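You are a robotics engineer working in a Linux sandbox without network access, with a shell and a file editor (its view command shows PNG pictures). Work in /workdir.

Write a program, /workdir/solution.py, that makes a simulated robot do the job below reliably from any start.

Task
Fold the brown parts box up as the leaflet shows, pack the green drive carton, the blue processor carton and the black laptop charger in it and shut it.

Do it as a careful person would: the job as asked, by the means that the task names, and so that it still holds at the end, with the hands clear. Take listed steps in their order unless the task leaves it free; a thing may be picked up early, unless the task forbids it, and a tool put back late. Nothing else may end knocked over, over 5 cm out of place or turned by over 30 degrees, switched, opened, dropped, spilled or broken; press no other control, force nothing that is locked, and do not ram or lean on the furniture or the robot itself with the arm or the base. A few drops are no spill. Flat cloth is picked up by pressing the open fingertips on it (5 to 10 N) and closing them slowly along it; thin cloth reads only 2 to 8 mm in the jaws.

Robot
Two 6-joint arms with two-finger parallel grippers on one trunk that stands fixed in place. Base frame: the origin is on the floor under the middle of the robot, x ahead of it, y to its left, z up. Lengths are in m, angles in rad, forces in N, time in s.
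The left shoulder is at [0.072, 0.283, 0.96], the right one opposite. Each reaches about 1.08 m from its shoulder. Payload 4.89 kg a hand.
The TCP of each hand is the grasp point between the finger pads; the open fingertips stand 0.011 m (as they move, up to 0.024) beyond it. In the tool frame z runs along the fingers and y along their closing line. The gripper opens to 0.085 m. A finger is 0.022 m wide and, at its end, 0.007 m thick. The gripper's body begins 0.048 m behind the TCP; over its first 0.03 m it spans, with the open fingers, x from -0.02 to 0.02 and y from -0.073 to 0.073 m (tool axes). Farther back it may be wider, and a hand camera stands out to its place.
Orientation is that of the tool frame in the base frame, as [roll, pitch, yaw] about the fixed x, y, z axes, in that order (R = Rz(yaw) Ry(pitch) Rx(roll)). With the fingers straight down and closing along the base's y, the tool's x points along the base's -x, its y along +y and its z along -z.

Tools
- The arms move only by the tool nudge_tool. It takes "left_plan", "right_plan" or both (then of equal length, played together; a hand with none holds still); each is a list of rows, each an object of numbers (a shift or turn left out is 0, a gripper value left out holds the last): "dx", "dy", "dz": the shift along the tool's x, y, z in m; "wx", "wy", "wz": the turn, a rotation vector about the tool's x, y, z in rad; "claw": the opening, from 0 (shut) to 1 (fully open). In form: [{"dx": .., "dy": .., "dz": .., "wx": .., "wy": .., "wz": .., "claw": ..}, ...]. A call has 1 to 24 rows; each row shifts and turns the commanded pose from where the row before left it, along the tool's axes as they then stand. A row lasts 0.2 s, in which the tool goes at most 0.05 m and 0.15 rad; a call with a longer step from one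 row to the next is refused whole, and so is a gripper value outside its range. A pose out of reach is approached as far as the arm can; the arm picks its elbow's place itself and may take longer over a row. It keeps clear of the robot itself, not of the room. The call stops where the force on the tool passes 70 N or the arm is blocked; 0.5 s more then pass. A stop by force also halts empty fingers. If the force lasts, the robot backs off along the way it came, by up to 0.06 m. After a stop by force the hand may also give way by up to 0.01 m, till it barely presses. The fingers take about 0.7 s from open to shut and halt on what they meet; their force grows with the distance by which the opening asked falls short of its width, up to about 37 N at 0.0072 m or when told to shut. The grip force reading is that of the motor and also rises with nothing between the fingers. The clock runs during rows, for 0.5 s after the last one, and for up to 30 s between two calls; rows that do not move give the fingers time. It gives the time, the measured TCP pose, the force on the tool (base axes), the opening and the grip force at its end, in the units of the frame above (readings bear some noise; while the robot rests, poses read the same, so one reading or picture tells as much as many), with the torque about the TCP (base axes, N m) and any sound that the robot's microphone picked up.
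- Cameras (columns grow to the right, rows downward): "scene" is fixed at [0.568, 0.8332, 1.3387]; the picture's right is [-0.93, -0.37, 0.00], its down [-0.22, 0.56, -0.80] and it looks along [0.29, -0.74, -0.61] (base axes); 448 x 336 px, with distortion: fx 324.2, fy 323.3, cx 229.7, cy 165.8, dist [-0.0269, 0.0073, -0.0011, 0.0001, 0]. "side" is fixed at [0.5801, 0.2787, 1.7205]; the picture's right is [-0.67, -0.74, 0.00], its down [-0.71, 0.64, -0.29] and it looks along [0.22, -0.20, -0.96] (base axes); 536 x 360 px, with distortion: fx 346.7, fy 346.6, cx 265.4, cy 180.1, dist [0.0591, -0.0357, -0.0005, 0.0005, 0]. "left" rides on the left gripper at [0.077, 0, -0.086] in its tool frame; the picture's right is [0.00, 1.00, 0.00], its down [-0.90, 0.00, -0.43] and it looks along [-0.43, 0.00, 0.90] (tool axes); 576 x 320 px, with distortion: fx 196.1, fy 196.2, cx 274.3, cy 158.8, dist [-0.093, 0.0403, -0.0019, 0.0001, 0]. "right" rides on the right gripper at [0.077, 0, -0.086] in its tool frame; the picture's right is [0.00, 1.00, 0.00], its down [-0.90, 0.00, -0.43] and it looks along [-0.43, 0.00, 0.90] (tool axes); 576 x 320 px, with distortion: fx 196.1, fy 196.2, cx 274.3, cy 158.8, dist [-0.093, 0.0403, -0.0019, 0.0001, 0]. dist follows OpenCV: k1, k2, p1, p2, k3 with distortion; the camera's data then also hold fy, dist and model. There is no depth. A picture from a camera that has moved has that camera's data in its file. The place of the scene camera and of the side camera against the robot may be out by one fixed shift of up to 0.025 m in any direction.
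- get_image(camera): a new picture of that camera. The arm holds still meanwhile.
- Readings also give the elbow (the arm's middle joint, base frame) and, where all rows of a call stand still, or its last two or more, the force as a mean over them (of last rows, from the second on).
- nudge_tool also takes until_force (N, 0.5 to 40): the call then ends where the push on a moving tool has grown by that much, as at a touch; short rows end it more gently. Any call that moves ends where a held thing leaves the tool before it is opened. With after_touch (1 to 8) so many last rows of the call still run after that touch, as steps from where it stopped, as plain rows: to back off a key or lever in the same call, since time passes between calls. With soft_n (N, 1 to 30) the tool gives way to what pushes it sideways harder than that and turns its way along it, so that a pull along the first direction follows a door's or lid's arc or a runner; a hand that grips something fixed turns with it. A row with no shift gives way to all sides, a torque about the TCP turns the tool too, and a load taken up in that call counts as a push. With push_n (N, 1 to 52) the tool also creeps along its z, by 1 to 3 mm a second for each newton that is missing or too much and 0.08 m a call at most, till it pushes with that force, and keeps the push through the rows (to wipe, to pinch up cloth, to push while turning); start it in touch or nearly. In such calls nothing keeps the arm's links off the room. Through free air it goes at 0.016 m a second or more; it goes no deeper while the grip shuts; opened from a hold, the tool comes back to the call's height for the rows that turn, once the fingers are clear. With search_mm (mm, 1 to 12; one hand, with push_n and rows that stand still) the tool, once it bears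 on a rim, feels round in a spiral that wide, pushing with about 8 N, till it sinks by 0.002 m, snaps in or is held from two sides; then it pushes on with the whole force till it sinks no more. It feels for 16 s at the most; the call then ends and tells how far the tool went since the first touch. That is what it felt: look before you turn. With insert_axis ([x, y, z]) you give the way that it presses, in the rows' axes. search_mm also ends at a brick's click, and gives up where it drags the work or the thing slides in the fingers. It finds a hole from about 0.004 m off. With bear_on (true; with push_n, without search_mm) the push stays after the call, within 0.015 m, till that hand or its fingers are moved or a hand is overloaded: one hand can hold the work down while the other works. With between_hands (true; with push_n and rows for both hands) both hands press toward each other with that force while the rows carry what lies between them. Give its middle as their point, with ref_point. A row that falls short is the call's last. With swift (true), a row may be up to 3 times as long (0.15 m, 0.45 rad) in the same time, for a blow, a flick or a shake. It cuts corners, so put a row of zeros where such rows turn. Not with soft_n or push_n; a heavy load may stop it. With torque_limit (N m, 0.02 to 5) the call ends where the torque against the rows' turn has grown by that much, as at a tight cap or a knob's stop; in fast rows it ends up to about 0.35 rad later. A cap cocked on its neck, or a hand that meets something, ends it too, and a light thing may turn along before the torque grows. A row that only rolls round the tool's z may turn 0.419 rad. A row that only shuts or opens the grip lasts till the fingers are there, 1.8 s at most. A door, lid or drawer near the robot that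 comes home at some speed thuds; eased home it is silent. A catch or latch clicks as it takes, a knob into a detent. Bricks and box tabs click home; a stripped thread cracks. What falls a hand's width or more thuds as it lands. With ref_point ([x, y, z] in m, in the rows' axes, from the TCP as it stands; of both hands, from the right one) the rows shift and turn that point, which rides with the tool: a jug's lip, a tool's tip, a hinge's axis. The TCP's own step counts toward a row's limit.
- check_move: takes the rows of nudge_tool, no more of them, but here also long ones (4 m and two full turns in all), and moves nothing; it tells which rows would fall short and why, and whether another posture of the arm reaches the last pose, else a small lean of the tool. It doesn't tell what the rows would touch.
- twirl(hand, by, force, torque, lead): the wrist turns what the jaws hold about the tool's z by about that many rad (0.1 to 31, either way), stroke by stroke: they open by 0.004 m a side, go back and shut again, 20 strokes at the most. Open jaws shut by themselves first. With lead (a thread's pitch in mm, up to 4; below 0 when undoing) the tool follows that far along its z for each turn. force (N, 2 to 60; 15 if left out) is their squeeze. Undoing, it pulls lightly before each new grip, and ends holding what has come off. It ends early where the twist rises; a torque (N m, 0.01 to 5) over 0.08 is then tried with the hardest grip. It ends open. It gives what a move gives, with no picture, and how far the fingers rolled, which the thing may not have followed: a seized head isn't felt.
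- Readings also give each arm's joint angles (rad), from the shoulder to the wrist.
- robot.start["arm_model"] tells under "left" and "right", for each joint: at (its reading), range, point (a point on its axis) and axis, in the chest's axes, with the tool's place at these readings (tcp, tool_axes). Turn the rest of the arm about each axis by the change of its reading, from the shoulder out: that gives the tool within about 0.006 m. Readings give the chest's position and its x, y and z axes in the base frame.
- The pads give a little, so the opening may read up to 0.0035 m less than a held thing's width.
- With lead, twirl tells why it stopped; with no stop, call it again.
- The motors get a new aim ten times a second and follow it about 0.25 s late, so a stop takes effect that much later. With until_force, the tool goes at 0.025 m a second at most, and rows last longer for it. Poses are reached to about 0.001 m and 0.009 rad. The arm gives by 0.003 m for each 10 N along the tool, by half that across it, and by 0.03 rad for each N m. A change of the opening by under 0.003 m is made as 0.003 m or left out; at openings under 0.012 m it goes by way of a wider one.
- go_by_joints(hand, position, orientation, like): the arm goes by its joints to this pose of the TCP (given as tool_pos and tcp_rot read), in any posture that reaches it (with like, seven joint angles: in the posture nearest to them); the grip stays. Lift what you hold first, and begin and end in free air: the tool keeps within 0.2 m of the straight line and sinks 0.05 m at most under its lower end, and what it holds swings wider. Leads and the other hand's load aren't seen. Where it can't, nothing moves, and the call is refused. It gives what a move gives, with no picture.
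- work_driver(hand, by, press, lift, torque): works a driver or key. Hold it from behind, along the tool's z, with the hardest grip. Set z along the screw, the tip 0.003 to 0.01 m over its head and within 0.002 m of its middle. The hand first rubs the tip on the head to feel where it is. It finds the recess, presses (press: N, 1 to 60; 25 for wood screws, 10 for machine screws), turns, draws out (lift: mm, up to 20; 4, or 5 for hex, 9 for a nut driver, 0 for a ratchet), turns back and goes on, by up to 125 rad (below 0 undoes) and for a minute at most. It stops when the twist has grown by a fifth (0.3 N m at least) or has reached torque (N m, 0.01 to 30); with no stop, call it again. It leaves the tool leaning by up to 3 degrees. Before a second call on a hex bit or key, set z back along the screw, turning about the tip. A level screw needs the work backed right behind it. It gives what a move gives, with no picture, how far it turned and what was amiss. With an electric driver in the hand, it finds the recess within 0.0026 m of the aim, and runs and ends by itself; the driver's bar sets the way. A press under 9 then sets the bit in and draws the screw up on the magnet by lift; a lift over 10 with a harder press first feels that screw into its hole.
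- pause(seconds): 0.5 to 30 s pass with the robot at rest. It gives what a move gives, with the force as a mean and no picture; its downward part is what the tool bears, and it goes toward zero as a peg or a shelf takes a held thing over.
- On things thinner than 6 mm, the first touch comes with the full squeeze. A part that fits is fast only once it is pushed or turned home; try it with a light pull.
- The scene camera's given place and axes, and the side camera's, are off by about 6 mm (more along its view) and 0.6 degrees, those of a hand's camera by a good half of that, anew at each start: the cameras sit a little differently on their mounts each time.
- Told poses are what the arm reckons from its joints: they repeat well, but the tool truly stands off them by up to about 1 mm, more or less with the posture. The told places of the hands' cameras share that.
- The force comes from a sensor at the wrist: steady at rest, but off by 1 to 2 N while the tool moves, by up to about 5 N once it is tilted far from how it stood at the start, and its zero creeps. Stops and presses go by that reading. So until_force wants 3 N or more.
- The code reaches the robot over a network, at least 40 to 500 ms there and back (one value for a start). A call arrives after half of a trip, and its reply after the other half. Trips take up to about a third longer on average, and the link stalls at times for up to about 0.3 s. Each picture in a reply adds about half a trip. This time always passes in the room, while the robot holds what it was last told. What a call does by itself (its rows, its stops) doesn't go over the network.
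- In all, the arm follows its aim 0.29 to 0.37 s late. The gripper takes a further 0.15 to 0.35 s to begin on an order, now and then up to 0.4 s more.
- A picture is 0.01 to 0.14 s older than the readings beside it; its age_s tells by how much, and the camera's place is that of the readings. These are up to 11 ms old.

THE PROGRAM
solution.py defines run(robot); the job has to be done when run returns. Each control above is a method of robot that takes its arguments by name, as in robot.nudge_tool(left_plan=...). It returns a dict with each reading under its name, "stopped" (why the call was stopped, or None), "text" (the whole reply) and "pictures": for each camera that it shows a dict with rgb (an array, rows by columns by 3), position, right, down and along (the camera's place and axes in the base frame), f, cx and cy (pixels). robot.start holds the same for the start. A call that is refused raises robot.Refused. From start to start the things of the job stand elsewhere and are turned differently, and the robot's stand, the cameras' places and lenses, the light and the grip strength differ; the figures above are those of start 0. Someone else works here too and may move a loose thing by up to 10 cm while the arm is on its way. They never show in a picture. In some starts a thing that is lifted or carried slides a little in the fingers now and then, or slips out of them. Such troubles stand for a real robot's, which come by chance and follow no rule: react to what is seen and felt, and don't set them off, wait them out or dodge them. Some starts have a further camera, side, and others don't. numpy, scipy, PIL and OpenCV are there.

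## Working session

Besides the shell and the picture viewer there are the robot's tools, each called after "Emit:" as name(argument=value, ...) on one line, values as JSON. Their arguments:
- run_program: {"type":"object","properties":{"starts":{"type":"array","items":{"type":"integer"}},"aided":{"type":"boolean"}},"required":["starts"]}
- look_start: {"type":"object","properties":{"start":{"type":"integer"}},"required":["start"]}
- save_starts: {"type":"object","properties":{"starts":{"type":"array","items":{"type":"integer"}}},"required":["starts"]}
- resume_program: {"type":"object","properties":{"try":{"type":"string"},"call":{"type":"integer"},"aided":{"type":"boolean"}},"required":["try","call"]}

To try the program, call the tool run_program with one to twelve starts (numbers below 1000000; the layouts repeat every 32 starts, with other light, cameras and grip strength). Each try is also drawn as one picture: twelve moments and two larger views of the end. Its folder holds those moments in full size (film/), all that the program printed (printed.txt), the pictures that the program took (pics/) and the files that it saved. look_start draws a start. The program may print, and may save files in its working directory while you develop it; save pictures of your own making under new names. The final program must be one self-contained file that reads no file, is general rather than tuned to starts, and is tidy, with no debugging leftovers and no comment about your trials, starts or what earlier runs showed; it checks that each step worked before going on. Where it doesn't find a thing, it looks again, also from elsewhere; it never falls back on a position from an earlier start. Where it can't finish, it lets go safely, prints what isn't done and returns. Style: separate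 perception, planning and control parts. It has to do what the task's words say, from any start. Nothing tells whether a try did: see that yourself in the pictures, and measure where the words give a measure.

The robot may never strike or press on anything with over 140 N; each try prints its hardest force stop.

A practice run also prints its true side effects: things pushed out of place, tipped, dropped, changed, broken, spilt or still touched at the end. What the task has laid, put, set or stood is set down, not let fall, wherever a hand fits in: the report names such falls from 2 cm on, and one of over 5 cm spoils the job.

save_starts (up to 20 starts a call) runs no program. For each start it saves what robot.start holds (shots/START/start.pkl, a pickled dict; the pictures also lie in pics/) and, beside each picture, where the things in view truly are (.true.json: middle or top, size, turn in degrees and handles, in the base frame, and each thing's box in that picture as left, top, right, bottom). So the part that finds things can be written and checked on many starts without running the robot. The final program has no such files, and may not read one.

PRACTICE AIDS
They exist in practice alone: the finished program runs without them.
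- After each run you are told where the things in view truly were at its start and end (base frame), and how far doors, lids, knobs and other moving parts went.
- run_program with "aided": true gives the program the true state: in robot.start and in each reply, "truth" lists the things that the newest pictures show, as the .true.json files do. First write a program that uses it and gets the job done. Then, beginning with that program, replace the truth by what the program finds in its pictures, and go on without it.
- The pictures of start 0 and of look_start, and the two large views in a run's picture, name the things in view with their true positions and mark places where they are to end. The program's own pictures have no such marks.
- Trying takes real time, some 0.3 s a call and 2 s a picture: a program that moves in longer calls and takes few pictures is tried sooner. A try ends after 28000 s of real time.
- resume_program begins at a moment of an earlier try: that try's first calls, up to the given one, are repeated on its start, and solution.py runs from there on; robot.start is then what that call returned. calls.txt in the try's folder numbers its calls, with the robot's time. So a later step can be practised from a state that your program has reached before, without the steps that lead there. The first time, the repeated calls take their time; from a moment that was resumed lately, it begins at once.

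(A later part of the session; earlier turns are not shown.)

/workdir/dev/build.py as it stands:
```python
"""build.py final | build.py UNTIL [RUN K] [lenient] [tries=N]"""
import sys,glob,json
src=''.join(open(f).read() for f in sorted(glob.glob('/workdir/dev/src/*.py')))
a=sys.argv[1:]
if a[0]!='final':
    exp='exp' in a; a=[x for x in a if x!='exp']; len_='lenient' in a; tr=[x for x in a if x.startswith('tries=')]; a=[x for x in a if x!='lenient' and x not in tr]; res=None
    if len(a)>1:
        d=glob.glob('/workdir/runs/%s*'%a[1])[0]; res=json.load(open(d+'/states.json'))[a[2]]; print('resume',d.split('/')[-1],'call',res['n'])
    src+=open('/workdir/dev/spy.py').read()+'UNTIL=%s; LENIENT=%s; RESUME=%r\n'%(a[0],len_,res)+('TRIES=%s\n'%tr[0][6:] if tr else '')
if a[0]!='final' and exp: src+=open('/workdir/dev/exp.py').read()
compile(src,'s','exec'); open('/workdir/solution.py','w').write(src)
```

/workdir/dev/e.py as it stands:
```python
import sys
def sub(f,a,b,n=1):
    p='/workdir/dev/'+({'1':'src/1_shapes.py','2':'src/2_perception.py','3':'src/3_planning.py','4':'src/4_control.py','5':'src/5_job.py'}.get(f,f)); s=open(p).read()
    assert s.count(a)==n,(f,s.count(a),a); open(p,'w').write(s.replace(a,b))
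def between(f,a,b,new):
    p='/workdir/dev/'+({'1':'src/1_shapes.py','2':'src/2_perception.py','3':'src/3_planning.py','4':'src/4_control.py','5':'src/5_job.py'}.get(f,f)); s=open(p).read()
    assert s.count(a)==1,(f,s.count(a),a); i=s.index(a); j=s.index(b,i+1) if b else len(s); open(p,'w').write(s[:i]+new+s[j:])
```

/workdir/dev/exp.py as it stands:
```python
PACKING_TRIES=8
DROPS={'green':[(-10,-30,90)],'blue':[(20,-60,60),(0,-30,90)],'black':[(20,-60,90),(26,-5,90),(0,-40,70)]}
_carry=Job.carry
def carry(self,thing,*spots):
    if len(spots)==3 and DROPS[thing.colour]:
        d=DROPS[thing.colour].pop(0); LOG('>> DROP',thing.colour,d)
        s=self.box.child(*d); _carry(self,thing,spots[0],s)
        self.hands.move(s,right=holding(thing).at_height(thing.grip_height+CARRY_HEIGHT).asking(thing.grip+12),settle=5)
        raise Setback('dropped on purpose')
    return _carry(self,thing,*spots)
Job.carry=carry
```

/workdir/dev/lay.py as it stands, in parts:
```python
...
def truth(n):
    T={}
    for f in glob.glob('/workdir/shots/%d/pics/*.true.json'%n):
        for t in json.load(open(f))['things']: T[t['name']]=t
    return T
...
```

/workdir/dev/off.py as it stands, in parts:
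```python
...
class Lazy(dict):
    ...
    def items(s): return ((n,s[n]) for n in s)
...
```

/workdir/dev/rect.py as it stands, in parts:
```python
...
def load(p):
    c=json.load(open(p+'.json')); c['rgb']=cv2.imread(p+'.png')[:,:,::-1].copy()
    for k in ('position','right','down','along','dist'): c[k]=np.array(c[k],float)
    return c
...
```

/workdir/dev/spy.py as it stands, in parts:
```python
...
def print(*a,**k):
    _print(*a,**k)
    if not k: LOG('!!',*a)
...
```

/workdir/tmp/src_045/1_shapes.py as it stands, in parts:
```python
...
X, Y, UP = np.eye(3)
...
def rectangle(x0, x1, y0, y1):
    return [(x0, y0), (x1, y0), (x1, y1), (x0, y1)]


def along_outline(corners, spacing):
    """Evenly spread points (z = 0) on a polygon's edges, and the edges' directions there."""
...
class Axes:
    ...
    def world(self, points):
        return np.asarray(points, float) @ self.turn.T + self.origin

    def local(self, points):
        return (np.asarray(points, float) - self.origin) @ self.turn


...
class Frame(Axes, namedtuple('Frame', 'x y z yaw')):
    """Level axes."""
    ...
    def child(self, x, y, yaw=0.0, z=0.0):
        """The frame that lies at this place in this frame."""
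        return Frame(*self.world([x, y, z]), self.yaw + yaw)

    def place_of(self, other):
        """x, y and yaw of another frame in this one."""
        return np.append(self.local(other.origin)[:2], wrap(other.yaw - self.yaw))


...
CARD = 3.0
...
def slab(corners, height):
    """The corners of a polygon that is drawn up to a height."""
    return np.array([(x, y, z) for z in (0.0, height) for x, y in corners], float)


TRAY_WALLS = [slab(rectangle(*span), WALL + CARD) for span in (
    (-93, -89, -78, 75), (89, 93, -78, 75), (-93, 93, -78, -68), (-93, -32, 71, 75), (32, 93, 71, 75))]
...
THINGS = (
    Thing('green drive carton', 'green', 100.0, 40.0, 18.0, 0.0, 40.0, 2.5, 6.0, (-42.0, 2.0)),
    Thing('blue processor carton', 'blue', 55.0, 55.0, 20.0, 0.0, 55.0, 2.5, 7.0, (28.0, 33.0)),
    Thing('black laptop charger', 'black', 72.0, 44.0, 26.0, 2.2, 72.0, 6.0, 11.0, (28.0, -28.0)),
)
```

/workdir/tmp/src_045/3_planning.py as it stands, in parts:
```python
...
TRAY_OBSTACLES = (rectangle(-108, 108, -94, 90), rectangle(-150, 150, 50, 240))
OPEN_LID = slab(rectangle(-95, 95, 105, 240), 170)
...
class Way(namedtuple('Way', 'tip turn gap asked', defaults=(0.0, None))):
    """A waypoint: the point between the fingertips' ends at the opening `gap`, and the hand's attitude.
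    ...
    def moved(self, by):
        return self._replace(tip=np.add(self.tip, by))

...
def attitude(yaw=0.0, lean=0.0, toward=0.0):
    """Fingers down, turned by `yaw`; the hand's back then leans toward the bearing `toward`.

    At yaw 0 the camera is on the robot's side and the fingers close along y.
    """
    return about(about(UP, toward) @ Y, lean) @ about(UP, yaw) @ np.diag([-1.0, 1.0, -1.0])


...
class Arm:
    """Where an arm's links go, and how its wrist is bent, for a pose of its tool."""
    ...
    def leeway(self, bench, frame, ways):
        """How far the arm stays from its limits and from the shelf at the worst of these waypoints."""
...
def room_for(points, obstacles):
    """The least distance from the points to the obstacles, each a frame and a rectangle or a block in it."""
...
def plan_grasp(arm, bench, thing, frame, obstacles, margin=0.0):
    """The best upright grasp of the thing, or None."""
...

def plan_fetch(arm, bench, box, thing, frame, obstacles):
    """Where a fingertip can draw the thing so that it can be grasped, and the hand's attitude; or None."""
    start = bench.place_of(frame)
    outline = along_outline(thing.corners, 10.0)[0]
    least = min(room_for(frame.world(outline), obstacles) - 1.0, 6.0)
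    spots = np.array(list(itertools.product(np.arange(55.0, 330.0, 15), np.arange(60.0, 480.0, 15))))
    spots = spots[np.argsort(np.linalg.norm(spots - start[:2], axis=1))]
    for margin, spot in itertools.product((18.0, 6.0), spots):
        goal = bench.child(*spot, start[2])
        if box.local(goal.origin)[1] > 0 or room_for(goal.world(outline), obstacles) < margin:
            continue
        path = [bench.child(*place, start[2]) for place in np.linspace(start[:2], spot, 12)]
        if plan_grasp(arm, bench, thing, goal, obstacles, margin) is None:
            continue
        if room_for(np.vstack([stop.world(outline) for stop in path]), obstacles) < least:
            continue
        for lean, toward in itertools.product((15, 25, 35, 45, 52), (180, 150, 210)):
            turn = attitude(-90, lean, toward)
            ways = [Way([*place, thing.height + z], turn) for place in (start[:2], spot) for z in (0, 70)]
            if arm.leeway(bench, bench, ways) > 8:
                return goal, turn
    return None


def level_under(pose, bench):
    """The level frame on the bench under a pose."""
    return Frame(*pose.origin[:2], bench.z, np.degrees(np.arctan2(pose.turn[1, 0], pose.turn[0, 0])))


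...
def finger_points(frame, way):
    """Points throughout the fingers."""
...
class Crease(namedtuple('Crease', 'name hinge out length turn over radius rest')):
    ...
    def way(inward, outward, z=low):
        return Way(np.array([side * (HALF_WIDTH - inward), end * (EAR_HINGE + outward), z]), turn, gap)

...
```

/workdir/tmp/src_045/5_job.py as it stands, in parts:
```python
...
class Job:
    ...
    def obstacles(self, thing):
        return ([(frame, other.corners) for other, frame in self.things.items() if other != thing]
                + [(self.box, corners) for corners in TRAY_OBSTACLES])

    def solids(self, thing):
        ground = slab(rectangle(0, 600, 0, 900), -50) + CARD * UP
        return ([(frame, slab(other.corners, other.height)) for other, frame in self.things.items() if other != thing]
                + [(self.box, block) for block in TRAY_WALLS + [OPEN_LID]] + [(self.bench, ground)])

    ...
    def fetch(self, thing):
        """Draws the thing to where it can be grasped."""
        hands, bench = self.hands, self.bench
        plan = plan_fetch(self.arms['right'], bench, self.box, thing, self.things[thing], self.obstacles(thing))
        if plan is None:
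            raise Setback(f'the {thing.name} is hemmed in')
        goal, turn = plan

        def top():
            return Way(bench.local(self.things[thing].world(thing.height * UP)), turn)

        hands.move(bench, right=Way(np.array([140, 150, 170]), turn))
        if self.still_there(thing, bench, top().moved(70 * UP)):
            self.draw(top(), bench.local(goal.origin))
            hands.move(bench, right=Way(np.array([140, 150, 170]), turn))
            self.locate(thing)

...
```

```bash
cd /workdir && cat > tmp/s11.py <<'E'
exec(open('dev/off.py').read())
import pickle
st=pickle.load(open('shots/1/start.pkl','rb')); arm=Arm(st['arm_model']['right'],np.array(st['chest position']))
S=json.load(open('runs/046_start1/states.json'))['19']
bench=Frame(*S['bench']); box=Frame(*S['box']); T=THINGS[2]; fr=Frame(*S['packed']['black'])
print(bench,box,fr,bench.place_of(fr),arm.shoulder)
obst=[(box,c) for c in TRAY_OBSTACLES]
start=bench.place_of(fr)
for yaw in (-90,-45,0,45,90):
  for toward in (180,150,210,120):
    print(yaw,toward,[round(arm.leeway(bench,bench,[Way([*start[:2],T.height+z],attitude(yaw,lean,toward)) for z in (0,70)])) for lean in (15,25,35,45,52,60,66)])
E
python3 tmp/s11.py; cat dev/lay.py | head -30
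```

```text
Frame(x=578.4131030761969, y=-118.7480908217001, z=739.9623403451816, yaw=-0.3505834494598932) Frame(x=635.6028289057751, y=202.3977901453102, z=739.9623403451816, yaw=-1.0508559587236852) Frame(x=949.9496205347994, y=-28.600804553502588, z=739.9623403451816, yaw=105.64941655054011) [371.   92.4 106. ] [  59.9 -420.   960.1]
-90 180 [-82, -81, -51, -27, -16, -7, -4]
-90 150 [-82, -68, -47, -22, -6, 10, 20]
-90 210 [-82, -82, -57, -46, -42, -27, -16]
-90 120 [-65, -51, -50, -50, -51, -55, -58]
-45 180 [-82, -81, -51, -27, -16, -7, -4]
-45 150 [-82, -68, -47, -22, -6, 10, 20]
-45 210 [-82, -82, -57, -46, -42, -27, -16]
-45 120 [-65, -51, -50, -50, -51, -55, -58]
0 180 [-82, -81, -51, -27, -16, -7, -4]
0 150 [-82, -68, -47, -22, -6, 10, 20]
0 210 [-82, -82, -57, -46, -42, -27, -16]
0 120 [-65, -51, -50, -50, -51, -55, -58]
45 180 [-82, -81, -51, -27, -16, -7, -4]
45 150 [-82, -68, -47, -22, -6, 10, 20]
45 210 [-82, -82, -57, -46, -42, -27, -16]
45 120 [-65, -51, -50, -50, -51, -55, -58]
90 180 [-82, -81, -51, -27, -16, -7, -4]
90 150 [-82, -68, -47, -22, -6, 10, 20]
90 210 [-82, -82, -57, -46, -42, -39, -40]
90 120 [-65, -51, -50, -50, -51, -55, -58]
import json,glob,pickle,numpy as np
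def truth(n):
    T={}
    for f in glob.glob('/workdir/shots/%d/pics/*.true.json'%n):
        for t in json.load(open(f))['things']: T[t['name']]=t
    return T
if __name__=='__main__':
    for n in range(32):
        T=truth(n); s=pickle.load(open('/workdir/shots/%d/start.pkl'%n,'rb'))
        def f(k): 
            t=T.get(k); return '%4.0f %4.0f %4.0f'%(t['centre'][0]*1e3,t['centre'][1]*1e3,t.get('yaw',0)) if t else '      -       '
        print('%2d'%n,'|'.join(f(k) for k in ('brown parts box','green drive carton','blue processor carton','black laptop charger','dirty fan','large case fan','leaflet')))
    print(s['arm_model']['right']); print(set(k for n in range(32) for k in truth(n) if 'brown' not in k))
```

```bash
cd /workdir && cat > tmp/s12.py <<'E'
exec(open('dev/off.py').read())
import pickle,os
B={}
for f in sorted(glob.glob('runs/*/states.json')):
    try:
        S=json.load(open(f)); n=int(f.split('start')[1].split('/')[0])%32
        for k,v in S.items():
            if v['bench']: B[n]=v['bench']
    except Exception as e: pass
for n in range(32):
    T=truth(n)
    def f(k):
        t=T.get(k); return '%4.0f %4.0f %4.0f'%(t['centre'][0]*1e3,t['centre'][1]*1e3,t.get('yaw',0)) if t else '      -       '
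    print('%2d'%n,'|'.join(f(t.name) for t in THINGS), np.round(B[n][:2]) if n in B else '')
st=pickle.load(open('shots/1/start.pkl','rb')); arm=Arm(st['arm_model']['right'],np.array(st['chest position'])); print(vars(arm))
E
python3 tmp/s12.py
```

```text
 0  782 -114  107| 646 -115   23| 927 -143 -114 [ 581. -219.]
 1  823  -26   39| 633   35  -87| 950  -28  105 [ 578. -119.]
 2  800 -111   85| 644  -78 -178| 923  -61    0 [ 581. -221.]
 3  714  -51  -19| 657 -142   90| 844  -49    5 [ 581. -170.]
 4  718 -146   74| 632 -133   86| 902 -141 -174 [ 579. -219.]
 5  811 -252   66| 674 -224  155| 956 -229   14 [ 581. -319.]
 6  858  -91  109| 676    3   85| 747  -88  -23 [ 629. -171.]
 7  773 -107  114| 661 -112 -100| 871 -137  171 [ 581. -220.]
 8  734 -165  125| 622 -131  -50| 900 -135   53 [ 582. -219.]
 9  766 -129 -117| 646 -146 -104| 919 -127  103 [ 580. -219.]
10  795 -145  165| 683 -146 -179| 922 -133  -71 [ 630. -219.]
11  812  -62   23| 642 -138 -156| 929  -95   86 [ 580. -219.]
12  796 -120 -140| 662 -150  156| 909 -170  -19 [ 580. -220.]
13  912  -74  -28| 672  -25  -38| 706 -123  149 [ 630. -171.]
14  856 -132 -117| 647 -114   74| 959  -30 -175 [ 580. -219.]
15  808 -161   83| 728 -162   92| 924 -169  103 [ 629. -271.]
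16  723 -124  -11| 714  -35   77| 899  -94  152 [ 579. -218.]
17  617 -140  107| 712 -175   -3| 890 -151   95 [ 580. -219.]
18  780 -154 -140| 660  -46 -159| 962  -59  168 [ 579. -220.]
19  941   29   91| 745 -108  172| 928  -93  -56 [ 630. -171.]
20  689 -139  159| 908  -82   29| 904 -159    3 [ 580. -219.]
21  781 -126  -12| 660 -139  172| 935 -133  -94 [ 581. -220.]
22  859 -237   29| 740 -237  -58| 968 -248   83 [ 630. -321.]
23  858 -207 -179| 742 -229  -64| 962 -168    4 
24  765 -142  -22| 653  -59 -117| 906 -122 -112 
25  966 -112  -86| 753 -178  -54| 884 -171  -21 
26  825 -148  141| 699 -105   30| 995 -103  -61 
27  817 -144   25| 704 -148   47| 941  -98   26 
28  832 -100  173| 659 -111  -19| 933 -162 -111 [ 581. -220.]
29  774 -182  -33| 668 -144 -174| 945 -206  -17 
30  836 -160   72| 716 -152   17| 962  -99   86 
31  717  -64  -25| 670 -154    5| 886 -142  -15 
{'shoulder': array([  59.9, -420. ,  960.1]), 'offset': np.float64(133.96854), 'upper': np.float64(425.0059458868448), 'fore': np.float64(391.956385981581), 'wrist': np.float64(100.01086057762379), 'hand': np.float64(242.01915000000014), 'most_pitch': np.float64(273.000065434959), 'most_roll': np.float64(175.00021824019274)}
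```

```bash
cd /workdir/dev && PYTHONPATH=. python3 - <<'E'
from e import *
between('3','def plan_fetch(','def level_under(','''def drawing_attitude(arm, bench, tips, solids):
    """The most upright attitude in which the shut fingers can touch these points in the bench's frame, or None."""
    for lean, toward, yaw in itertools.product((15, 25, 35, 45, 52, 58, 64, 70), (180, 150, 165, 210), (-90, -135)):
        ways = [Way(tip, attitude(yaw, lean, toward)) for tip in tips]
        if (arm.leeway(bench, bench, ways + [way.moved(70 * UP) for way in ways]) > 8
                and room_for(np.vstack([finger_points(bench, way) for way in ways]), solids) > 3):
            return ways[0].turn
    return None


def plan_fetch(arm, bench, box, thing, frame, obstacles, solids):
    """Where a fingertip can draw the thing so that it can be grasped, and the hand's attitude; or None."""
    start = bench.place_of(frame)
    if drawing_attitude(arm, bench, [np.append(start[:2], thing.height)], solids) is None:
        return None
    outline = along_outline(thing.corners, 10.0)[0]
    least = min(room_for(frame.world(outline), obstacles) - 1.0, 6.0)
    spots = np.array(list(itertools.product(np.arange(55.0, 330.0, 15), np.arange(60.0, 480.0, 15))))
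    spots = spots[np.argsort(np.linalg.norm(spots - start[:2], axis=1))]
    for margin, spot in itertools.product((18.0, 6.0), spots):
        goal = bench.child(*spot, start[2])
        if box.local(goal.origin)[1] > 0 or room_for(goal.world(outline), obstacles) < margin:
            continue
        if plan_grasp(arm, bench, thing, goal, obstacles, margin) is None:
            continue
        path = np.linspace(start[:2], spot, 12)
        if room_for(np.vstack([bench.child(*place, start[2]).world(outline) for place in path]), obstacles) < least:
            continue
        turn = drawing_attitude(arm, bench, [np.append(place, thing.height) for place in path[[0, 4, 8, -1]]], solids)
        if turn is not None:
            return goal, turn
    return None


''')
sub('5',"""        plan = plan_fetch(self.arms['right'], bench, self.box, thing, self.things[thing], self.obstacles(thing))
""","""        plan = plan_fetch(self.arms['right'], bench, self.box, thing, self.things[thing], self.obstacles(thing),
                          self.solids(thing))
""")
E
cd .. && cat > tmp/s13.py <<'E'
exec(open('dev/off.py').read())
import pickle
st=pickle.load(open('shots/1/start.pkl','rb')); arm=Arm(st['arm_model']['right'],np.array(st['chest position']))
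ground = slab(rectangle(0, 600, 0, 900), -50) + CARD * UP
for bx,by in ((580,-120),(580,-220),(630,-170),(580,-320)):
    bench=Frame(bx,by,740.,0)
    print('bench',bx,by,' x: 880..1080')
    for y in range(30,330,30):
        row=[]
        for x in range(880,1100,20):
            t=drawing_attitude(arm,bench,[np.array([x-bx,y,22.])],[(bench,ground)])
            row.append('   .  ' if t is None else '%2.0f/%3.0f'%(np.degrees(np.arccos(-t[2,2])),np.degrees(np.arctan2(-t[1,2],-t[0,2]))%360))
        print('%4d'%(y+by),' '.join(row))
E
python3 tmp/s13.py
```

```text
bench 580 -120  x: 880..1080
 -90 35/165 45/165 52/165    .      .      .      .      .      .      .      .  
 -60 35/180 45/180 45/180 58/180    .      .      .      .      .      .      .  
 -30 35/180 45/180 52/180 58/150    .      .      .      .      .      .      .  
   0 35/180 45/180 45/150 52/150 52/150    .      .      .      .      .      .  
  30 35/180 35/150 35/150 45/150 58/165    .      .      .      .      .      .  
  60 25/150 35/150 35/165 45/165 45/165    .      .      .      .      .      .  
  90 25/165 35/180 35/165 45/180 52/180 58/180    .      .      .      .      .  
 120 25/180 35/180 35/180 45/180    .      .      .      .      .      .      .  
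 150 35/180 35/180 45/180    .      .      .      .      .      .      .      .  
 180 35/180 35/210 35/210    .      .      .      .      .      .      .      .  
bench 580 -220  x: 880..1080
-190 25/165 35/165 45/165 52/165    .      .      .      .      .      .      .  
-160 25/180 35/180 45/180 52/180    .      .      .      .      .      .      .  
-130 35/180 35/180 45/180 52/180 58/150    .      .      .      .      .      .  
-100 35/180 35/180 45/180 45/150 52/150 52/150 52/150 52/150    .      .      .  
 -70 25/150 35/180 35/150 35/150 35/150 35/150 45/150    .      .      .      .  
 -40 25/150 25/150 25/150 25/150 35/150 45/150 45/165 45/165    .      .      .  
 -10 15/150 15/150 15/165 25/165 25/165 35/165 45/165 58/180 58/180    .      .  
  20 15/180 15/180 15/180 25/180 25/180 35/180 45/180 52/180    .      .      .  
  50 15/180 15/180 25/180 25/180 35/180 45/180 52/180    .      .      .      .  
  80 15/180 25/180 25/180 25/210 35/180 35/210    .      .      .      .      .  
bench 630 -170  x: 880..1080
-140 15/165 25/150 25/165 35/165 45/165 52/165    .      .      .      .      .  
-110 15/180 25/180 25/180 35/180 45/180 45/180 58/180    .      .      .      .  
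 -80 15/180 25/180 25/180 35/180 45/180 52/180 58/150    .      .      .      .  
 -50 25/180 25/180 35/180 35/180 45/180 45/150 58/165    .      .      .      .  
 -20 25/180 25/180 25/150 35/180 35/150 45/165 52/165    .      .      .      .  
  10 15/150 25/180 25/150 35/180 35/165 45/165 58/180    .      .      .      .  
  40 15/180 15/180 25/180 25/180 35/180 35/180 45/180    .      .      .      .  
  70 15/180 25/180 25/180 35/180 35/180 45/180    .      .      .      .      .  
 100 15/210 25/180 25/210 35/180 45/180    .      .      .      .      .      .  
 130 25/180 25/210 35/180 35/210 45/210 52/210    .      .      .      .      .  
bench 580 -320  x: 880..1080
-290 25/150 25/165 35/165 45/165 52/165    .      .      .      .      .      .  
-260 25/180 25/180 35/180 45/180 52/180    .      .      .      .      .      .  
-230 25/180 35/180 35/180 45/180 52/180 58/150    .      .      .      .      .  
-200 25/180 35/180 35/180 45/180 45/150 45/150 45/150 45/150 45/150 52/150    .  
-170 25/180 25/150 35/180 35/150 35/150 35/150 35/150 35/150 45/150 58/165 58/165
-140 15/150 25/180 25/150 25/150 25/150 25/150 35/150 35/150 35/165 45/165    .  
-110 15/180 15/150 15/150 15/150 15/165 25/150 25/165 35/165 45/165 52/180 52/180
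 -80 15/180 15/180 15/180 15/180 15/180 25/180 25/180 35/180 35/180 45/180    .  
 -50 15/180 15/180 15/180 15/180 15/210 25/180 35/180 35/180 45/180 58/180    .  
 -20 15/180 15/180 15/180 15/180 25/180 25/180 35/180 35/210 52/180    .      .  
```

```bash
cd /workdir && cat > tmp/s14.py <<'E'
import sys,json,glob; sys.path.insert(0,'dev')
from lay import truth
import numpy as np
names={'green':'green drive carton','blue':'blue processor carton','black':'black laptop charger'}
for d in sorted(glob.glob('runs/037*')+glob.glob('runs/040*')+glob.glob('runs/046*')):
    n=int(d.split('start')[1]); T=truth(n); L=json.load(open(d+'/looks.json')); S=json.load(open(d+'/states.json'))
    out=[]
    for c,k in (('green','17'),('blue','18'),('black','19')):
        if k not in S or names[c] not in T: continue
        p0=np.array(T[names[c]]['centre'][:2])*1e3; last=p0; tr=[]
        nxt=S.get(str(int(k)+1),{'n':1e9})['n']
        for m,l in L.items():
            if int(m)<nxt and c in l['truth']:
                p=np.array(l['truth'][c][:2])*1e3
                if np.linalg.norm(p-last)>8: tr.append('%s#%s%s'%('*' if int(m)<S[k]['n'] else '',m,(p-last).round().astype(int))); last=p
        out.append(c+' '+' '.join(tr[:-1]))
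    print(d[5:],' | '.join(out))
E
python3 tmp/s14.py
```

```text
037_start0 green #265[-27  -1] | blue  | black #313[-157  -17]
037_start1 
037_start13 
037_start22 green #252[-38  65] | blue  | black #301[-136   20]
037_start28 green #256[-75 -32] | blue  | black #314[-162    0]
037_start5 green #313[-26   8] | blue  | black 
040_start1 
040_start10 green #248[35 88] #266[-23   4] | blue  | black #329[-117    2]
040_start11 green #246[-56  23] | blue  | black #309[-100  114]
040_start13 green #255[-108   -4] | blue  | black 
040_start16 green  | blue  | black 
040_start2 green #238[-44  -4] | blue  | black #312[-92  80]
040_start20 green  | blue  | black #302[-151    1]
040_start3 
040_start4 green  | blue  | black #308[-149   -6]
040_start6 green #252[-68  87] | blue  | black 
040_start7 green #231[ 3 66] | blue  | black #285[-100  -20]
040_start8 green  | blue  | black #294[-129  -23] #304[-21  48]
046_start1 green  | blue  | black 
046_start12 green  | blue  | black 
046_start14 green  | blue  | black 
046_start15 green  | blue  | black 
046_start17 green  | blue  | black 
046_start18 green  | blue  | black 
046_start19 green  | blue  | black 
046_start21 green  | blue  | black 
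046_start3 green  | blue  | black 
046_start9 green  | blue  | black 
```

```bash
cd /workdir && python3 -c "
import json
L=json.load(open('runs/046_start14/looks.json'))
for m,l in list(L.items())[-14:]: print(m,{k:[round(x*1e3) for x in v[:2]] for k,v in l['truth'].items()})
print({k:v['n'] for k,v in json.load(open('runs/046_start14/states.json')).items()})
"; grep -n "^== 1[789]\|^== 20" runs/046_start14/log.txt | cut -c1-80; tail -5 runs/046_start14/log.txt | cut -c1-200; cat runs/046_start14/printed.txt | tail -3; dev/sum 046 | cut -c1-200 | head -30
```

```text
238 {'green': [770, -158], 'blue': [647, -114], 'black': [959, -30]}
249 {'green': [595, 112], 'blue': [647, -114], 'black': [959, -30]}
252 {'green': [595, 112], 'blue': [647, -114], 'black': [959, -30]}
254 {'green': [595, 112], 'blue': [647, -114], 'black': [959, -30]}
265 {'green': [595, 112], 'blue': [666, 142], 'black': [959, -30]}
268 {'green': [595, 112], 'blue': [666, 142], 'black': [959, -30]}
271 {'green': [595, 112], 'blue': [666, 142], 'black': [959, -30]}
281 {'green': [595, 112], 'blue': [666, 142], 'black': [831, 20]}
283 {'green': [595, 112], 'blue': [666, 142], 'black': [831, 20]}
294 {'green': [595, 112], 'blue': [666, 142], 'black': [665, 82]}
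301 {'green': [645, 111], 'blue': [716, 142], 'black': [715, 81]}
302 {'green': [645, 111], 'blue': [716, 142], 'black': [715, 81]}
322 {'green': [645, 111], 'blue': [716, 142], 'black': [715, 81]}
323 {'green': [645, 111], 'blue': [716, 142], 'black': [715, 81]}
{'0': 0, '1': 6, '2': 34, '3': 48, '4': 61, '5': 68, '6': 75, '7': 89, '8': 96, '9': 107, '10': 114, '11': 134, '12': 147, '13': 159, '14': 174, '15': 187, '16': 205, '17': 220, '18': 249, '19': 265, '20': 294, '21': 302}
252:== 17 pack the green drive carton (t=625) bench [580.4 -218.8 740.1 -0.0] bo
284:== 18 pack the blue processor carton (t=693) bench [580.4 -218.8 740.1 -0.0]
301:== 19 pack the black laptop charger (t=729) bench [580.4 -218.8 740.1 -0.0] 
328:== 20 push the box fully onto the bench (t=796) bench [580.4 -218.8 740.1 -0
#320 inspect:93 R[-0.6 -129.1 169.8] 
#321 look_from:58 L[-0.7 200.6 218.7]g85.2 R[-0.2 -110.5 200.2][0.6 -2.6 1.7]g85.2 
   fit moved [0.3 0.3 -0.1] true [-0.6 -1.6 -0.6] sup 0.97 ns=91 fs=91 front=85 back=87 nw=88 fw=88 lid=98 0.3s
   fit moved [5.9 -46.9 0.3] true [-5.9 45.6 -0.9] sup 0.27 floor=92 ns=88 fs=82 front=90 back=96 nw=88 fw=88 lid=96 1.0s
== end t=886 Ls=91 Rs=91 Lfe=90 Rfe=90 Lbe=89 Rbe=90 fw=90 wt=83 iw=96 bw=90 lid=92 flap=87 Lw=90 Rw=88
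-- runs/046_start1: 0@0 1@6 2@56 3@108 4@153 5@171 6@190 7@227 8@246 9@282 10@306 11@344 12@374 13@409 14@460 15@504 16@556 17@590 18@652 19@684 
308:!! Trying again, as the black laptop charger is hemmed in.
315:!! Trying again, as the black laptop charger is hemmed in.
322:!! Trying again, as the black laptop charger is hemmed in.
329:!! Trying again, as the black laptop charger is hemmed in.
336:!! Trying again, as the black laptop charger is hemmed in.
343:!! STOPPED at 19 pack the black laptop charger : the black laptop charger is hemmed in
-- runs/046_start12: 0@0 1@6 2@34 3@84 4@128 5@146 6@165 7@204 8@222 9@259 10@283 11@325 12@353 13@389 14@440 15@483 16@534 17@569 18@629 19@666 20@729 21@744 == end t=814 Ls=91 Rs=91 Lfe=90 Rfe=90 Lb
-- runs/046_start14: 0@0 1@7 2@62 3@114 4@159 5@179 6@199 7@238 8@258 9@297 10@323 11@365 12@396 13@434 14@488 15@534 16@588 17@625 18@693 19@729 20@796 21@813 == end t=886 Ls=91 Rs=91 Lfe=90 Rfe=90 L
-- runs/046_start15: 0@0 1@6 2@52 3@100 4@149 5@167 6@189 7@225 8@243 9@278 10@302 11@342 12@369 13@403 14@455 15@496 16@546 17@579 18@612 19@643 20@704 21@719 == end t=785 Ls=90 Rs=90 Lfe=90 Rfe=90 L
-- runs/046_start17: 0@0 1@10 2@64 3@115 4@168 5@188 6@208 7@248 8@267 9@305 10@331 11@374 12@405 13@442 14@495 15@540 16@594 17@631 18@668 19@704 20@772 21@789 == end t=864 Ls=90 Rs=91 Lfe=90 Rfe=90 
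-- runs/046_start18: 0@0 1@8 2@73 3@126 4@183 5@203 6@223 7@268 8@288 9@326 10@353 11@394 12@426 13@464 14@519 15@567 16@622 17@660 18@698 19@736 20@805 21@822 == end t=896 Ls=91 Rs=91 Lfe=90 Rfe=90 L
-- runs/046_start19: 0@0 1@6 2@76 3@126 4@178 5@197 6@220 7@259 8@278 9@315 10@340 11@382 12@411 13@447 14@500 15@544 16@597 17@633 18@698 19@731 20@795 21@811 == end t=884 Ls=90 Rs=90 Lfe=90 Rfe=90 L
-- runs/046_start21: 0@0 1@6 2@60 3@109 4@154 5@172 6@191 7@230 8@252 9@289 10@314 11@357 12@386 13@422 14@474 15@518 16@570 17@606 18@643 19@682 20@748 21@764 == end t=835 Ls=91 Rs=91 Lfe=90 Rfe=90 L
-- runs/046_start3: 0@0 1@7 2@38 3@88 4@135 5@155 6@175 7@215 8@234 9@272 10@297 11@351 12@382 13@419 14@472 15@518 16@572 17@609 18@648 19@716 20@787 21@804 == end t=876 Ls=90 Rs=90 Lfe=90 Rfe=90 Lbe
284:!! Trying again, as the fingers don't get round the blue processor carton.
-- runs/046_start9: 0@0 1@6 2@51 3@100 4@143 5@162 6@180 7@217 8@235 9@272 10@296 11@340 12@368 13@402 14@454 15@495 16@546 17@580 18@612 19@649 20@712 21@727 == end t=797 Ls=90 Rs=90 Lfe=90 Rfe=90 Lb
```

```bash
cd /workdir && python3 dev/build.py 22 046_start1 19
```

```text
resume 046_start18 call 260
```

```bash
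cd /workdir && cat dev/build.py
```

```text
"""build.py final | build.py UNTIL [RUN K] [lenient] [tries=N]"""
import sys,glob,json
src=''.join(open(f).read() for f in sorted(glob.glob('/workdir/dev/src/*.py')))
a=sys.argv[1:]
if a[0]!='final':
    exp='exp' in a; a=[x for x in a if x!='exp']; len_='lenient' in a; tr=[x for x in a if x.startswith('tries=')]; a=[x for x in a if x!='lenient' and x not in tr]; res=None
    if len(a)>1:
        d=glob.glob('/workdir/runs/%s*'%a[1])[0]; res=json.load(open(d+'/states.json'))[a[2]]; print('resume',d.split('/')[-1],'call',res['n'])
    src+=open('/workdir/dev/spy.py').read()+'UNTIL=%s; LENIENT=%s; RESUME=%r\n'%(a[0],len_,res)+('TRIES=%s\n'%tr[0][6:] if tr else '')
if a[0]!='final' and exp: src+=open('/workdir/dev/exp.py').read()
compile(src,'s','exec'); open('/workdir/solution.py','w').write(src)
```

```bash
cd /workdir && sed -i "s#d=glob.glob('/workdir/runs/%s\*'%a\[1\])\[0\]#d=sorted(glob.glob('/workdir/runs/%s*'%a[1]))[0]#" dev/build.py && python3 dev/build.py 22 046_start1 19
```

```text
resume 046_start1 call 271
```

Emit:
resume_program(try="046_start1", call=271, aided=true)

```text
start 1: the program ran to its end; ended at 731 s after 33 calls; force stops 0; side effects: none; picture: runs/047_start1/film.png
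truly, at the start (base frame, m): brown parts box middle [0.744, 0.273, 0.741], turned -20.0 degrees; green drive carton middle [0.823, -0.026, 0.749], turned 39.0 degrees; brown parts box inside top [0.745, 0.275, 0.743], turned -20.0 degrees; blue processor carton middle [0.633, 0.035, 0.75], turned -87.0 degrees; black laptop charger middle [0.95, -0.028, 0.753], turned 105.0 degrees; brown parts box left back ear middle [0.668, 0.408, 0.741], turned to 0.0 degrees (shut 90.0, open 0.0); brown parts box left side middle [0.634, 0.313, 0.741], turned to 0.0 degrees (shut 90.0, open 0.0); brown parts box back wall middle [0.779, 0.369, 0.741], turned to -0.0 degrees (shut 90.0, open 0.0); brown parts box left lid wing middle [0.712, 0.5, 0.741], turned to 0.0 degrees (shut 90.0, open 0.0); brown parts box lid middle [0.811, 0.461, 0.741], turned to 0.0 degrees (shut 90.0, open 0.0); brown parts box left front ear middle [0.599, 0.216, 0.741], turned to -0.0 degrees (shut 90.0, open 0.0); brown parts box front wall middle [0.71, 0.177, 0.741], turned to -0.0 degrees (shut 90.0, open 0.0); brown parts box right back ear middle [0.889, 0.329, 0.741], turned to 0.0 degrees (shut 90.0, open 0.0); brown parts box right side middle [0.854, 0.234, 0.741], turned to 0.0 degrees (shut 90.0, open 0.0); brown parts box wall top middle [0.7, 0.15, 0.741], turned to -0.0 degrees (shut 90.0, open 0.0); brown parts box right lid wing middle [0.913, 0.428, 0.741], turned to 0.0 degrees (shut 90.0, open 0.0)
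truly, at the end (base frame, m): brown parts box middle [0.635, 0.202, 0.741], turned -1.0 degrees; green drive carton middle [0.594, 0.204, 0.752], turned 89.0 degrees; brown parts box inside top [0.635, 0.204, 0.743], turned -1.0 degrees; blue processor carton middle [0.665, 0.235, 0.753], turned -91.0 degrees; black laptop charger middle [0.95, -0.028, 0.753], turned 105.0 degrees; brown parts box lid flap middle [0.638, 0.431, 0.869], turned to 80.8 degrees (shut 90.0, open 0.0); brown parts box lid middle [0.637, 0.381, 0.81], turned to -0.6 degrees (shut 90.0, open 0.0); brown parts box right lid wing middle [0.725, 0.371, 0.828], turned to 88.3 degrees (shut 90.0, open 0.0); brown parts box left lid wing middle [0.55, 0.374, 0.828], turned to 88.7 degrees (shut 90.0, open 0.0); brown parts box wall top middle [0.634, 0.129, 0.793], turned to 81.6 degrees (shut 90.0, open 0.0); dirty fan middle [0.66, 0.66, 0.752], turned -90.0 degrees; brown parts box right front ear middle [0.696, 0.128, 0.767], turned to 89.6 degrees (shut 90.0, open 0.0); brown parts box front wall middle [0.634, 0.126, 0.767], turned to 89.5 degrees (shut 90.0, open 0.0); brown parts box inner wall middle [0.634, 0.133, 0.768], turned to 97.5 degrees (shut 90.0, open 0.0); brown parts box left front ear middle [0.572, 0.13, 0.767], turned to 89.6 degrees (shut 90.0, open 0.0); knurled thumb nut middle [0.755, 0.785, 0.841], turned -90.0 degrees
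truly, parts that move: brown parts box left back ear turns from 90 (shut) to 0 (open) degrees: 0 at the start, -49.5 to 164.5 on the way, 88.2 at the end; brown parts box left side turns from 90 (shut) to 0 (open) degrees: 0 at the start, -2.6 to 152 on the way, 90.5 at the end; brown parts box back wall turns from 90 (shut) to 0 (open) degrees: -0 at the start, -0.1 to 86.6 on the way, 34.3 at the end; brown parts box left lid wing turns from 90 (shut) to 0 (open) degrees: 0 at the start, -4.8 to 148.5 on the way, 88.7 at the end; brown parts box lid turns from 90 (shut) to 0 (open) degrees: 0 at the start, -0.6 to 0.1 on the way, -0.6 at the end; brown parts box left front ear turns from 90 (shut) to 0 (open) degrees: -0 at the start, -49.6 to 161.4 on the way, 89.6 at the end; brown parts box front wall turns from 90 (shut) to 0 (open) degrees: -0 at the start, -0 to 90.7 on the way, 89.5 at the end; brown parts box right back ear turns from 90 (shut) to 0 (open) degrees: 0 at the start, -56.9 to 168 on the way, 90.3 at the end
Trying again, as the black laptop charger is hemmed in.
Trying again, as the black laptop charger is hemmed in.
Trying again, as the black laptop charger is hemmed in.
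Trying again, as the black laptop charger is hemmed in.
Trying again, as the black laptop charger is hemmed in.
STOPPED at 19 pack the black laptop charger : the black laptop charger is hemmed in
```

```bash
cd /workdir && cat > tmp/s11.py <<'E'
exec(open('dev/off.py').read())
import pickle
st=pickle.load(open('shots/1/start.pkl','rb')); arm=Arm(st['arm_model']['right'],np.array(st['chest position']))
S=json.load(open('runs/046_start1/states.json'))['19']
bench=Frame(*S['bench']); box=Frame(*S['box']); T=THINGS[2]; fr=Frame(*S['packed']['black'])
obst=[(box,c) for c in TRAY_OBSTACLES]
ground = slab(rectangle(0, 600, 0, 900), -50) + CARD * UP
solids=[(box, block) for block in TRAY_WALLS + [OPEN_LID]] + [(bench, ground)]
start=bench.place_of(fr); print(start, bench.place_of(box))
for x,y in ((371,92),(330,100),(290,110),(250,120),(210,130),(200,160),(160,100)):
    g=plan_grasp(arm,bench,T,bench.child(x,y,start[2]),obst,6)
    print(x,y,g is not None,end=' ')
    for lean,toward,yaw in ((52,150,-90),(58,150,-90),(58,150,-135),(64,150,-135),(58,165,-135)):
        w=Way(np.array([x,y,26.]),attitude(yaw,lean,toward))
        print('(%d %d %d)'%(arm.leeway(bench,bench,[w]),arm.leeway(bench,bench,[w.moved(70*UP)]),room_for(finger_points(bench,w),solids)),end=' ')
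    print()
print(plan_fetch(arm,bench,box,T,fr,obst,solids))
E
python3 tmp/s11.py
```

```text
[371.   92.4 106. ] [ 55.2 321.5  -0.7]
371 92 False (-5 -5 13) (6 6 7) (6 6 5) (16 16 -6) (-13 -13 7) 
330 100 False (23 23 13) (34 34 7) (18 18 5) (22 22 -6) (19 19 7) 
290 110 False (56 56 13) (61 61 7) (16 16 5) (20 20 -6) (18 18 7) 
250 120 False (55 55 13) (58 58 7) (13 13 5) (17 17 -6) (16 16 7) 
210 130 False (52 52 13) (55 55 7) (10 10 5) (14 14 -6) (14 14 7) 
200 160 False (49 49 13) (52 52 7) (7 7 -3) (11 11 -6) (12 12 3) 
160 100 True (52 52 13) (54 54 7) (9 9 5) (13 13 -6) (14 14 7) 
None
```

```bash
cd /workdir/dev && PYTHONPATH=. python3 - <<'E'
from e import *
sub('3',"""    for lean, toward, yaw in itertools.product((15, 25, 35, 45, 52, 58, 64, 70), (180, 150, 165, 210), (-90, -135)):
""","""    leans, bearings, yaws = (15, 25, 35, 45, 52, 56, 60, 65), (180, 150, 165, 210, 142), (-90, -125, 130)
    for lean, toward, yaw in itertools.product(leans, bearings, yaws):
""")
sub('3',"for way in ways]) > 8\n","for way in ways]) > 5\n")
E
cd .. && python3 tmp/s11.py | tail -4; python3 tmp/s13.py | head -22
```

```text
160 100 True (52 52 13) (54 54 7) (9 9 5) (13 13 -6) (14 14 7) 
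(Frame(x=np.float64(738.9607996320173), y=np.float64(-29.728783193409598), z=np.float64(739.9623403451816), yaw=np.float64(105.64941655054011)), array([[ 0.2,  0.8,  0.6],
       [ 0.9,  0.2, -0.5],
       [-0.5,  0.6, -0.6]]))
bench 580 -120  x: 880..1080
 -90 35/165 45/165 52/165    .      .      .      .      .      .      .      .  
 -60 35/180 45/180 45/180 56/180    .      .      .      .      .      .      .  
 -30 35/180 45/180 52/180 52/142 56/142    .      .      .      .      .      .  
   0 35/180 45/180 45/150 45/150 52/150    .      .      .      .      .      .  
  30 35/180 35/150 35/150 45/150 52/165 60/165    .      .      .      .      .  
  60 25/150 35/150 35/165 35/165 45/165    .      .      .      .      .      .  
  90 25/180 25/165 35/180 45/180 52/180 52/180    .      .      .      .      .  
 120 25/180 25/180 35/180 45/180 52/180    .      .      .      .      .      .  
 150 35/180 35/180 45/180    .      .      .      .      .      .      .      .  
 180 25/210 35/210 35/210    .      .      .      .      .      .      .      .  
bench 580 -220  x: 880..1080
-190 25/165 35/165 45/165 52/165    .      .      .      .      .      .      .  
-160 25/180 35/180 45/180 45/180 65/142 65/142    .      .      .      .      .  
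-130 25/180 35/180 45/180 52/180 52/142 52/142 52/142 65/150    .      .      .  
-100 35/180 35/180 35/142 45/150 45/150 45/142 45/142 52/150    .      .      .  
 -70 25/150 25/142 35/150 35/150 35/150 35/150 45/150 60/165 60/165    .      .  
 -40 15/142 15/142 25/150 25/150 35/150 35/165 35/165 45/165    .      .      .  
 -10 15/150 15/150 15/165 25/165 25/165 35/165 45/165 52/180 52/180    .      .  
  20 15/180 15/180 15/180 25/180 25/180 35/180 45/180 52/180    .      .      .  
  50 15/180 15/180 25/180 25/180 35/180 35/180 45/180    .      .      .      .  
  80 15/180 15/210 25/180 25/210 35/180 35/210    .      .      .      .      .  
```

```bash
cd /workdir && python3 dev/build.py 22 046_start1 19
```

```text
resume 046_start1 call 271
```

Emit:
resume_program(try="046_start1", call=271, aided=true)

```text
start 1: the program ran to its end; ended at 836 s after 60 calls; force stops 0; side effects: none; picture: runs/048_start1/film.png
truly, at the start (base frame, m): brown parts box middle [0.744, 0.273, 0.741], turned -20.0 degrees; green drive carton middle [0.823, -0.026, 0.749], turned 39.0 degrees; brown parts box inside top [0.745, 0.275, 0.743], turned -20.0 degrees; blue processor carton middle [0.633, 0.035, 0.75], turned -87.0 degrees; black laptop charger middle [0.95, -0.028, 0.753], turned 105.0 degrees; brown parts box left back ear middle [0.668, 0.408, 0.741], turned to 0.0 degrees (shut 90.0, open 0.0); brown parts box left side middle [0.634, 0.313, 0.741], turned to 0.0 degrees (shut 90.0, open 0.0); brown parts box back wall middle [0.779, 0.369, 0.741], turned to -0.0 degrees (shut 90.0, open 0.0); brown parts box left lid wing middle [0.712, 0.5, 0.741], turned to 0.0 degrees (shut 90.0, open 0.0); brown parts box lid middle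 [0.811, 0.461, 0.741], turned to 0.0 degrees (shut 90.0, open 0.0); brown parts box left front ear middle [0.599, 0.216, 0.741], turned to -0.0 degrees (shut 90.0, open 0.0); brown parts box front wall middle [0.71, 0.177, 0.741], turned to -0.0 degrees (shut 90.0, open 0.0); brown parts box right back ear middle [0.889, 0.329, 0.741], turned to 0.0 degrees (shut 90.0, open 0.0); brown parts box right side middle [0.854, 0.234, 0.741], turned to 0.0 degrees (shut 90.0, open 0.0); brown parts box wall top middle [0.7, 0.15, 0.741], turned to -0.0 degrees (shut 90.0, open 0.0); brown parts box right lid wing middle [0.913, 0.428, 0.741], turned to 0.0 degrees (shut 90.0, open 0.0)
truly, at the end (base frame, m): brown parts box middle [0.685, 0.202, 0.741], turned -1.0 degrees; green drive carton middle [0.644, 0.203, 0.752], turned 89.0 degrees; brown parts box inside top [0.685, 0.204, 0.743], turned -1.0 degrees; blue processor carton middle [0.715, 0.234, 0.753], turned -91.0 degrees; black laptop charger middle [0.714, 0.173, 0.756], turned 178.0 degrees; brown parts box wall top middle [0.684, 0.129, 0.793], turned to 81.7 degrees (shut 90.0, open 0.0); brown parts box lid flap middle [0.684, 0.137, 0.773], turned to 87.6 degrees (shut 90.0, open 0.0); brown parts box front wall middle [0.684, 0.125, 0.767], turned to 89.5 degrees (shut 90.0, open 0.0); brown parts box inner wall middle [0.684, 0.132, 0.768], turned to 97.4 degrees (shut 90.0, open 0.0); brown parts box lid middle [0.685, 0.209, 0.793], turned to 92.1 degrees (shut 90.0, open 0.0); brown parts box right lid wing middle [0.773, 0.205, 0.774], turned to 88.3 degrees (shut 90.0, open 0.0); brown parts box left lid wing middle [0.598, 0.207, 0.774], turned to 88.7 degrees (shut 90.0, open 0.0); brown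 parts box right side middle [0.776, 0.201, 0.767], turned to 90.5 degrees (shut 90.0, open 0.0); brown parts box left side middle [0.594, 0.203, 0.767], turned to 90.5 degrees (shut 90.0, open 0.0); brown parts box back wall middle [0.686, 0.28, 0.767], turned to 87.5 degrees (shut 90.0, open 0.0); brown parts box right back ear middle [0.748, 0.275, 0.767], turned to 89.5 degrees (shut 90.0, open 0.0)
truly, parts that move: brown parts box left back ear turns from 90 (shut) to 0 (open) degrees: 0 at the start, 0 to 90 on the way, 90 at the end; brown parts box left side turns from 90 (shut) to 0 (open) degrees: 0 at the start, 0 to 90.5 on the way, 90.5 at the end; brown parts box back wall turns from 90 (shut) to 0 (open) degrees: -0 at the start, -0 to 90.5 on the way, 87.5 at the end; brown parts box left lid wing turns from 90 (shut) to 0 (open) degrees: 0 at the start, 0 to 88.7 on the way, 88.7 at the end; brown parts box lid turns from 90 (shut) to 0 (open) degrees: 0 at the start, -0.9 to 92.2 on the way, 92.1 at the end; brown parts box left front ear turns from 90 (shut) to 0 (open) degrees: -0 at the start, -0 to -0 on the way, -0 at the end; brown parts box front wall turns from 90 (shut) to 0 (open) degrees: -0 at the start, -0 to 90.5 on the way, 89.5 at the end; brown parts box right back ear turns from 90 (shut) to 0 (open) degrees: 0 at the start, 0 to 90.3 on the way, 89.5 at the end
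```

```bash
cd /workdir && cp -r dev/src tmp/src_048 && python3 dev/build.py 22
```

```text
(no output)
```

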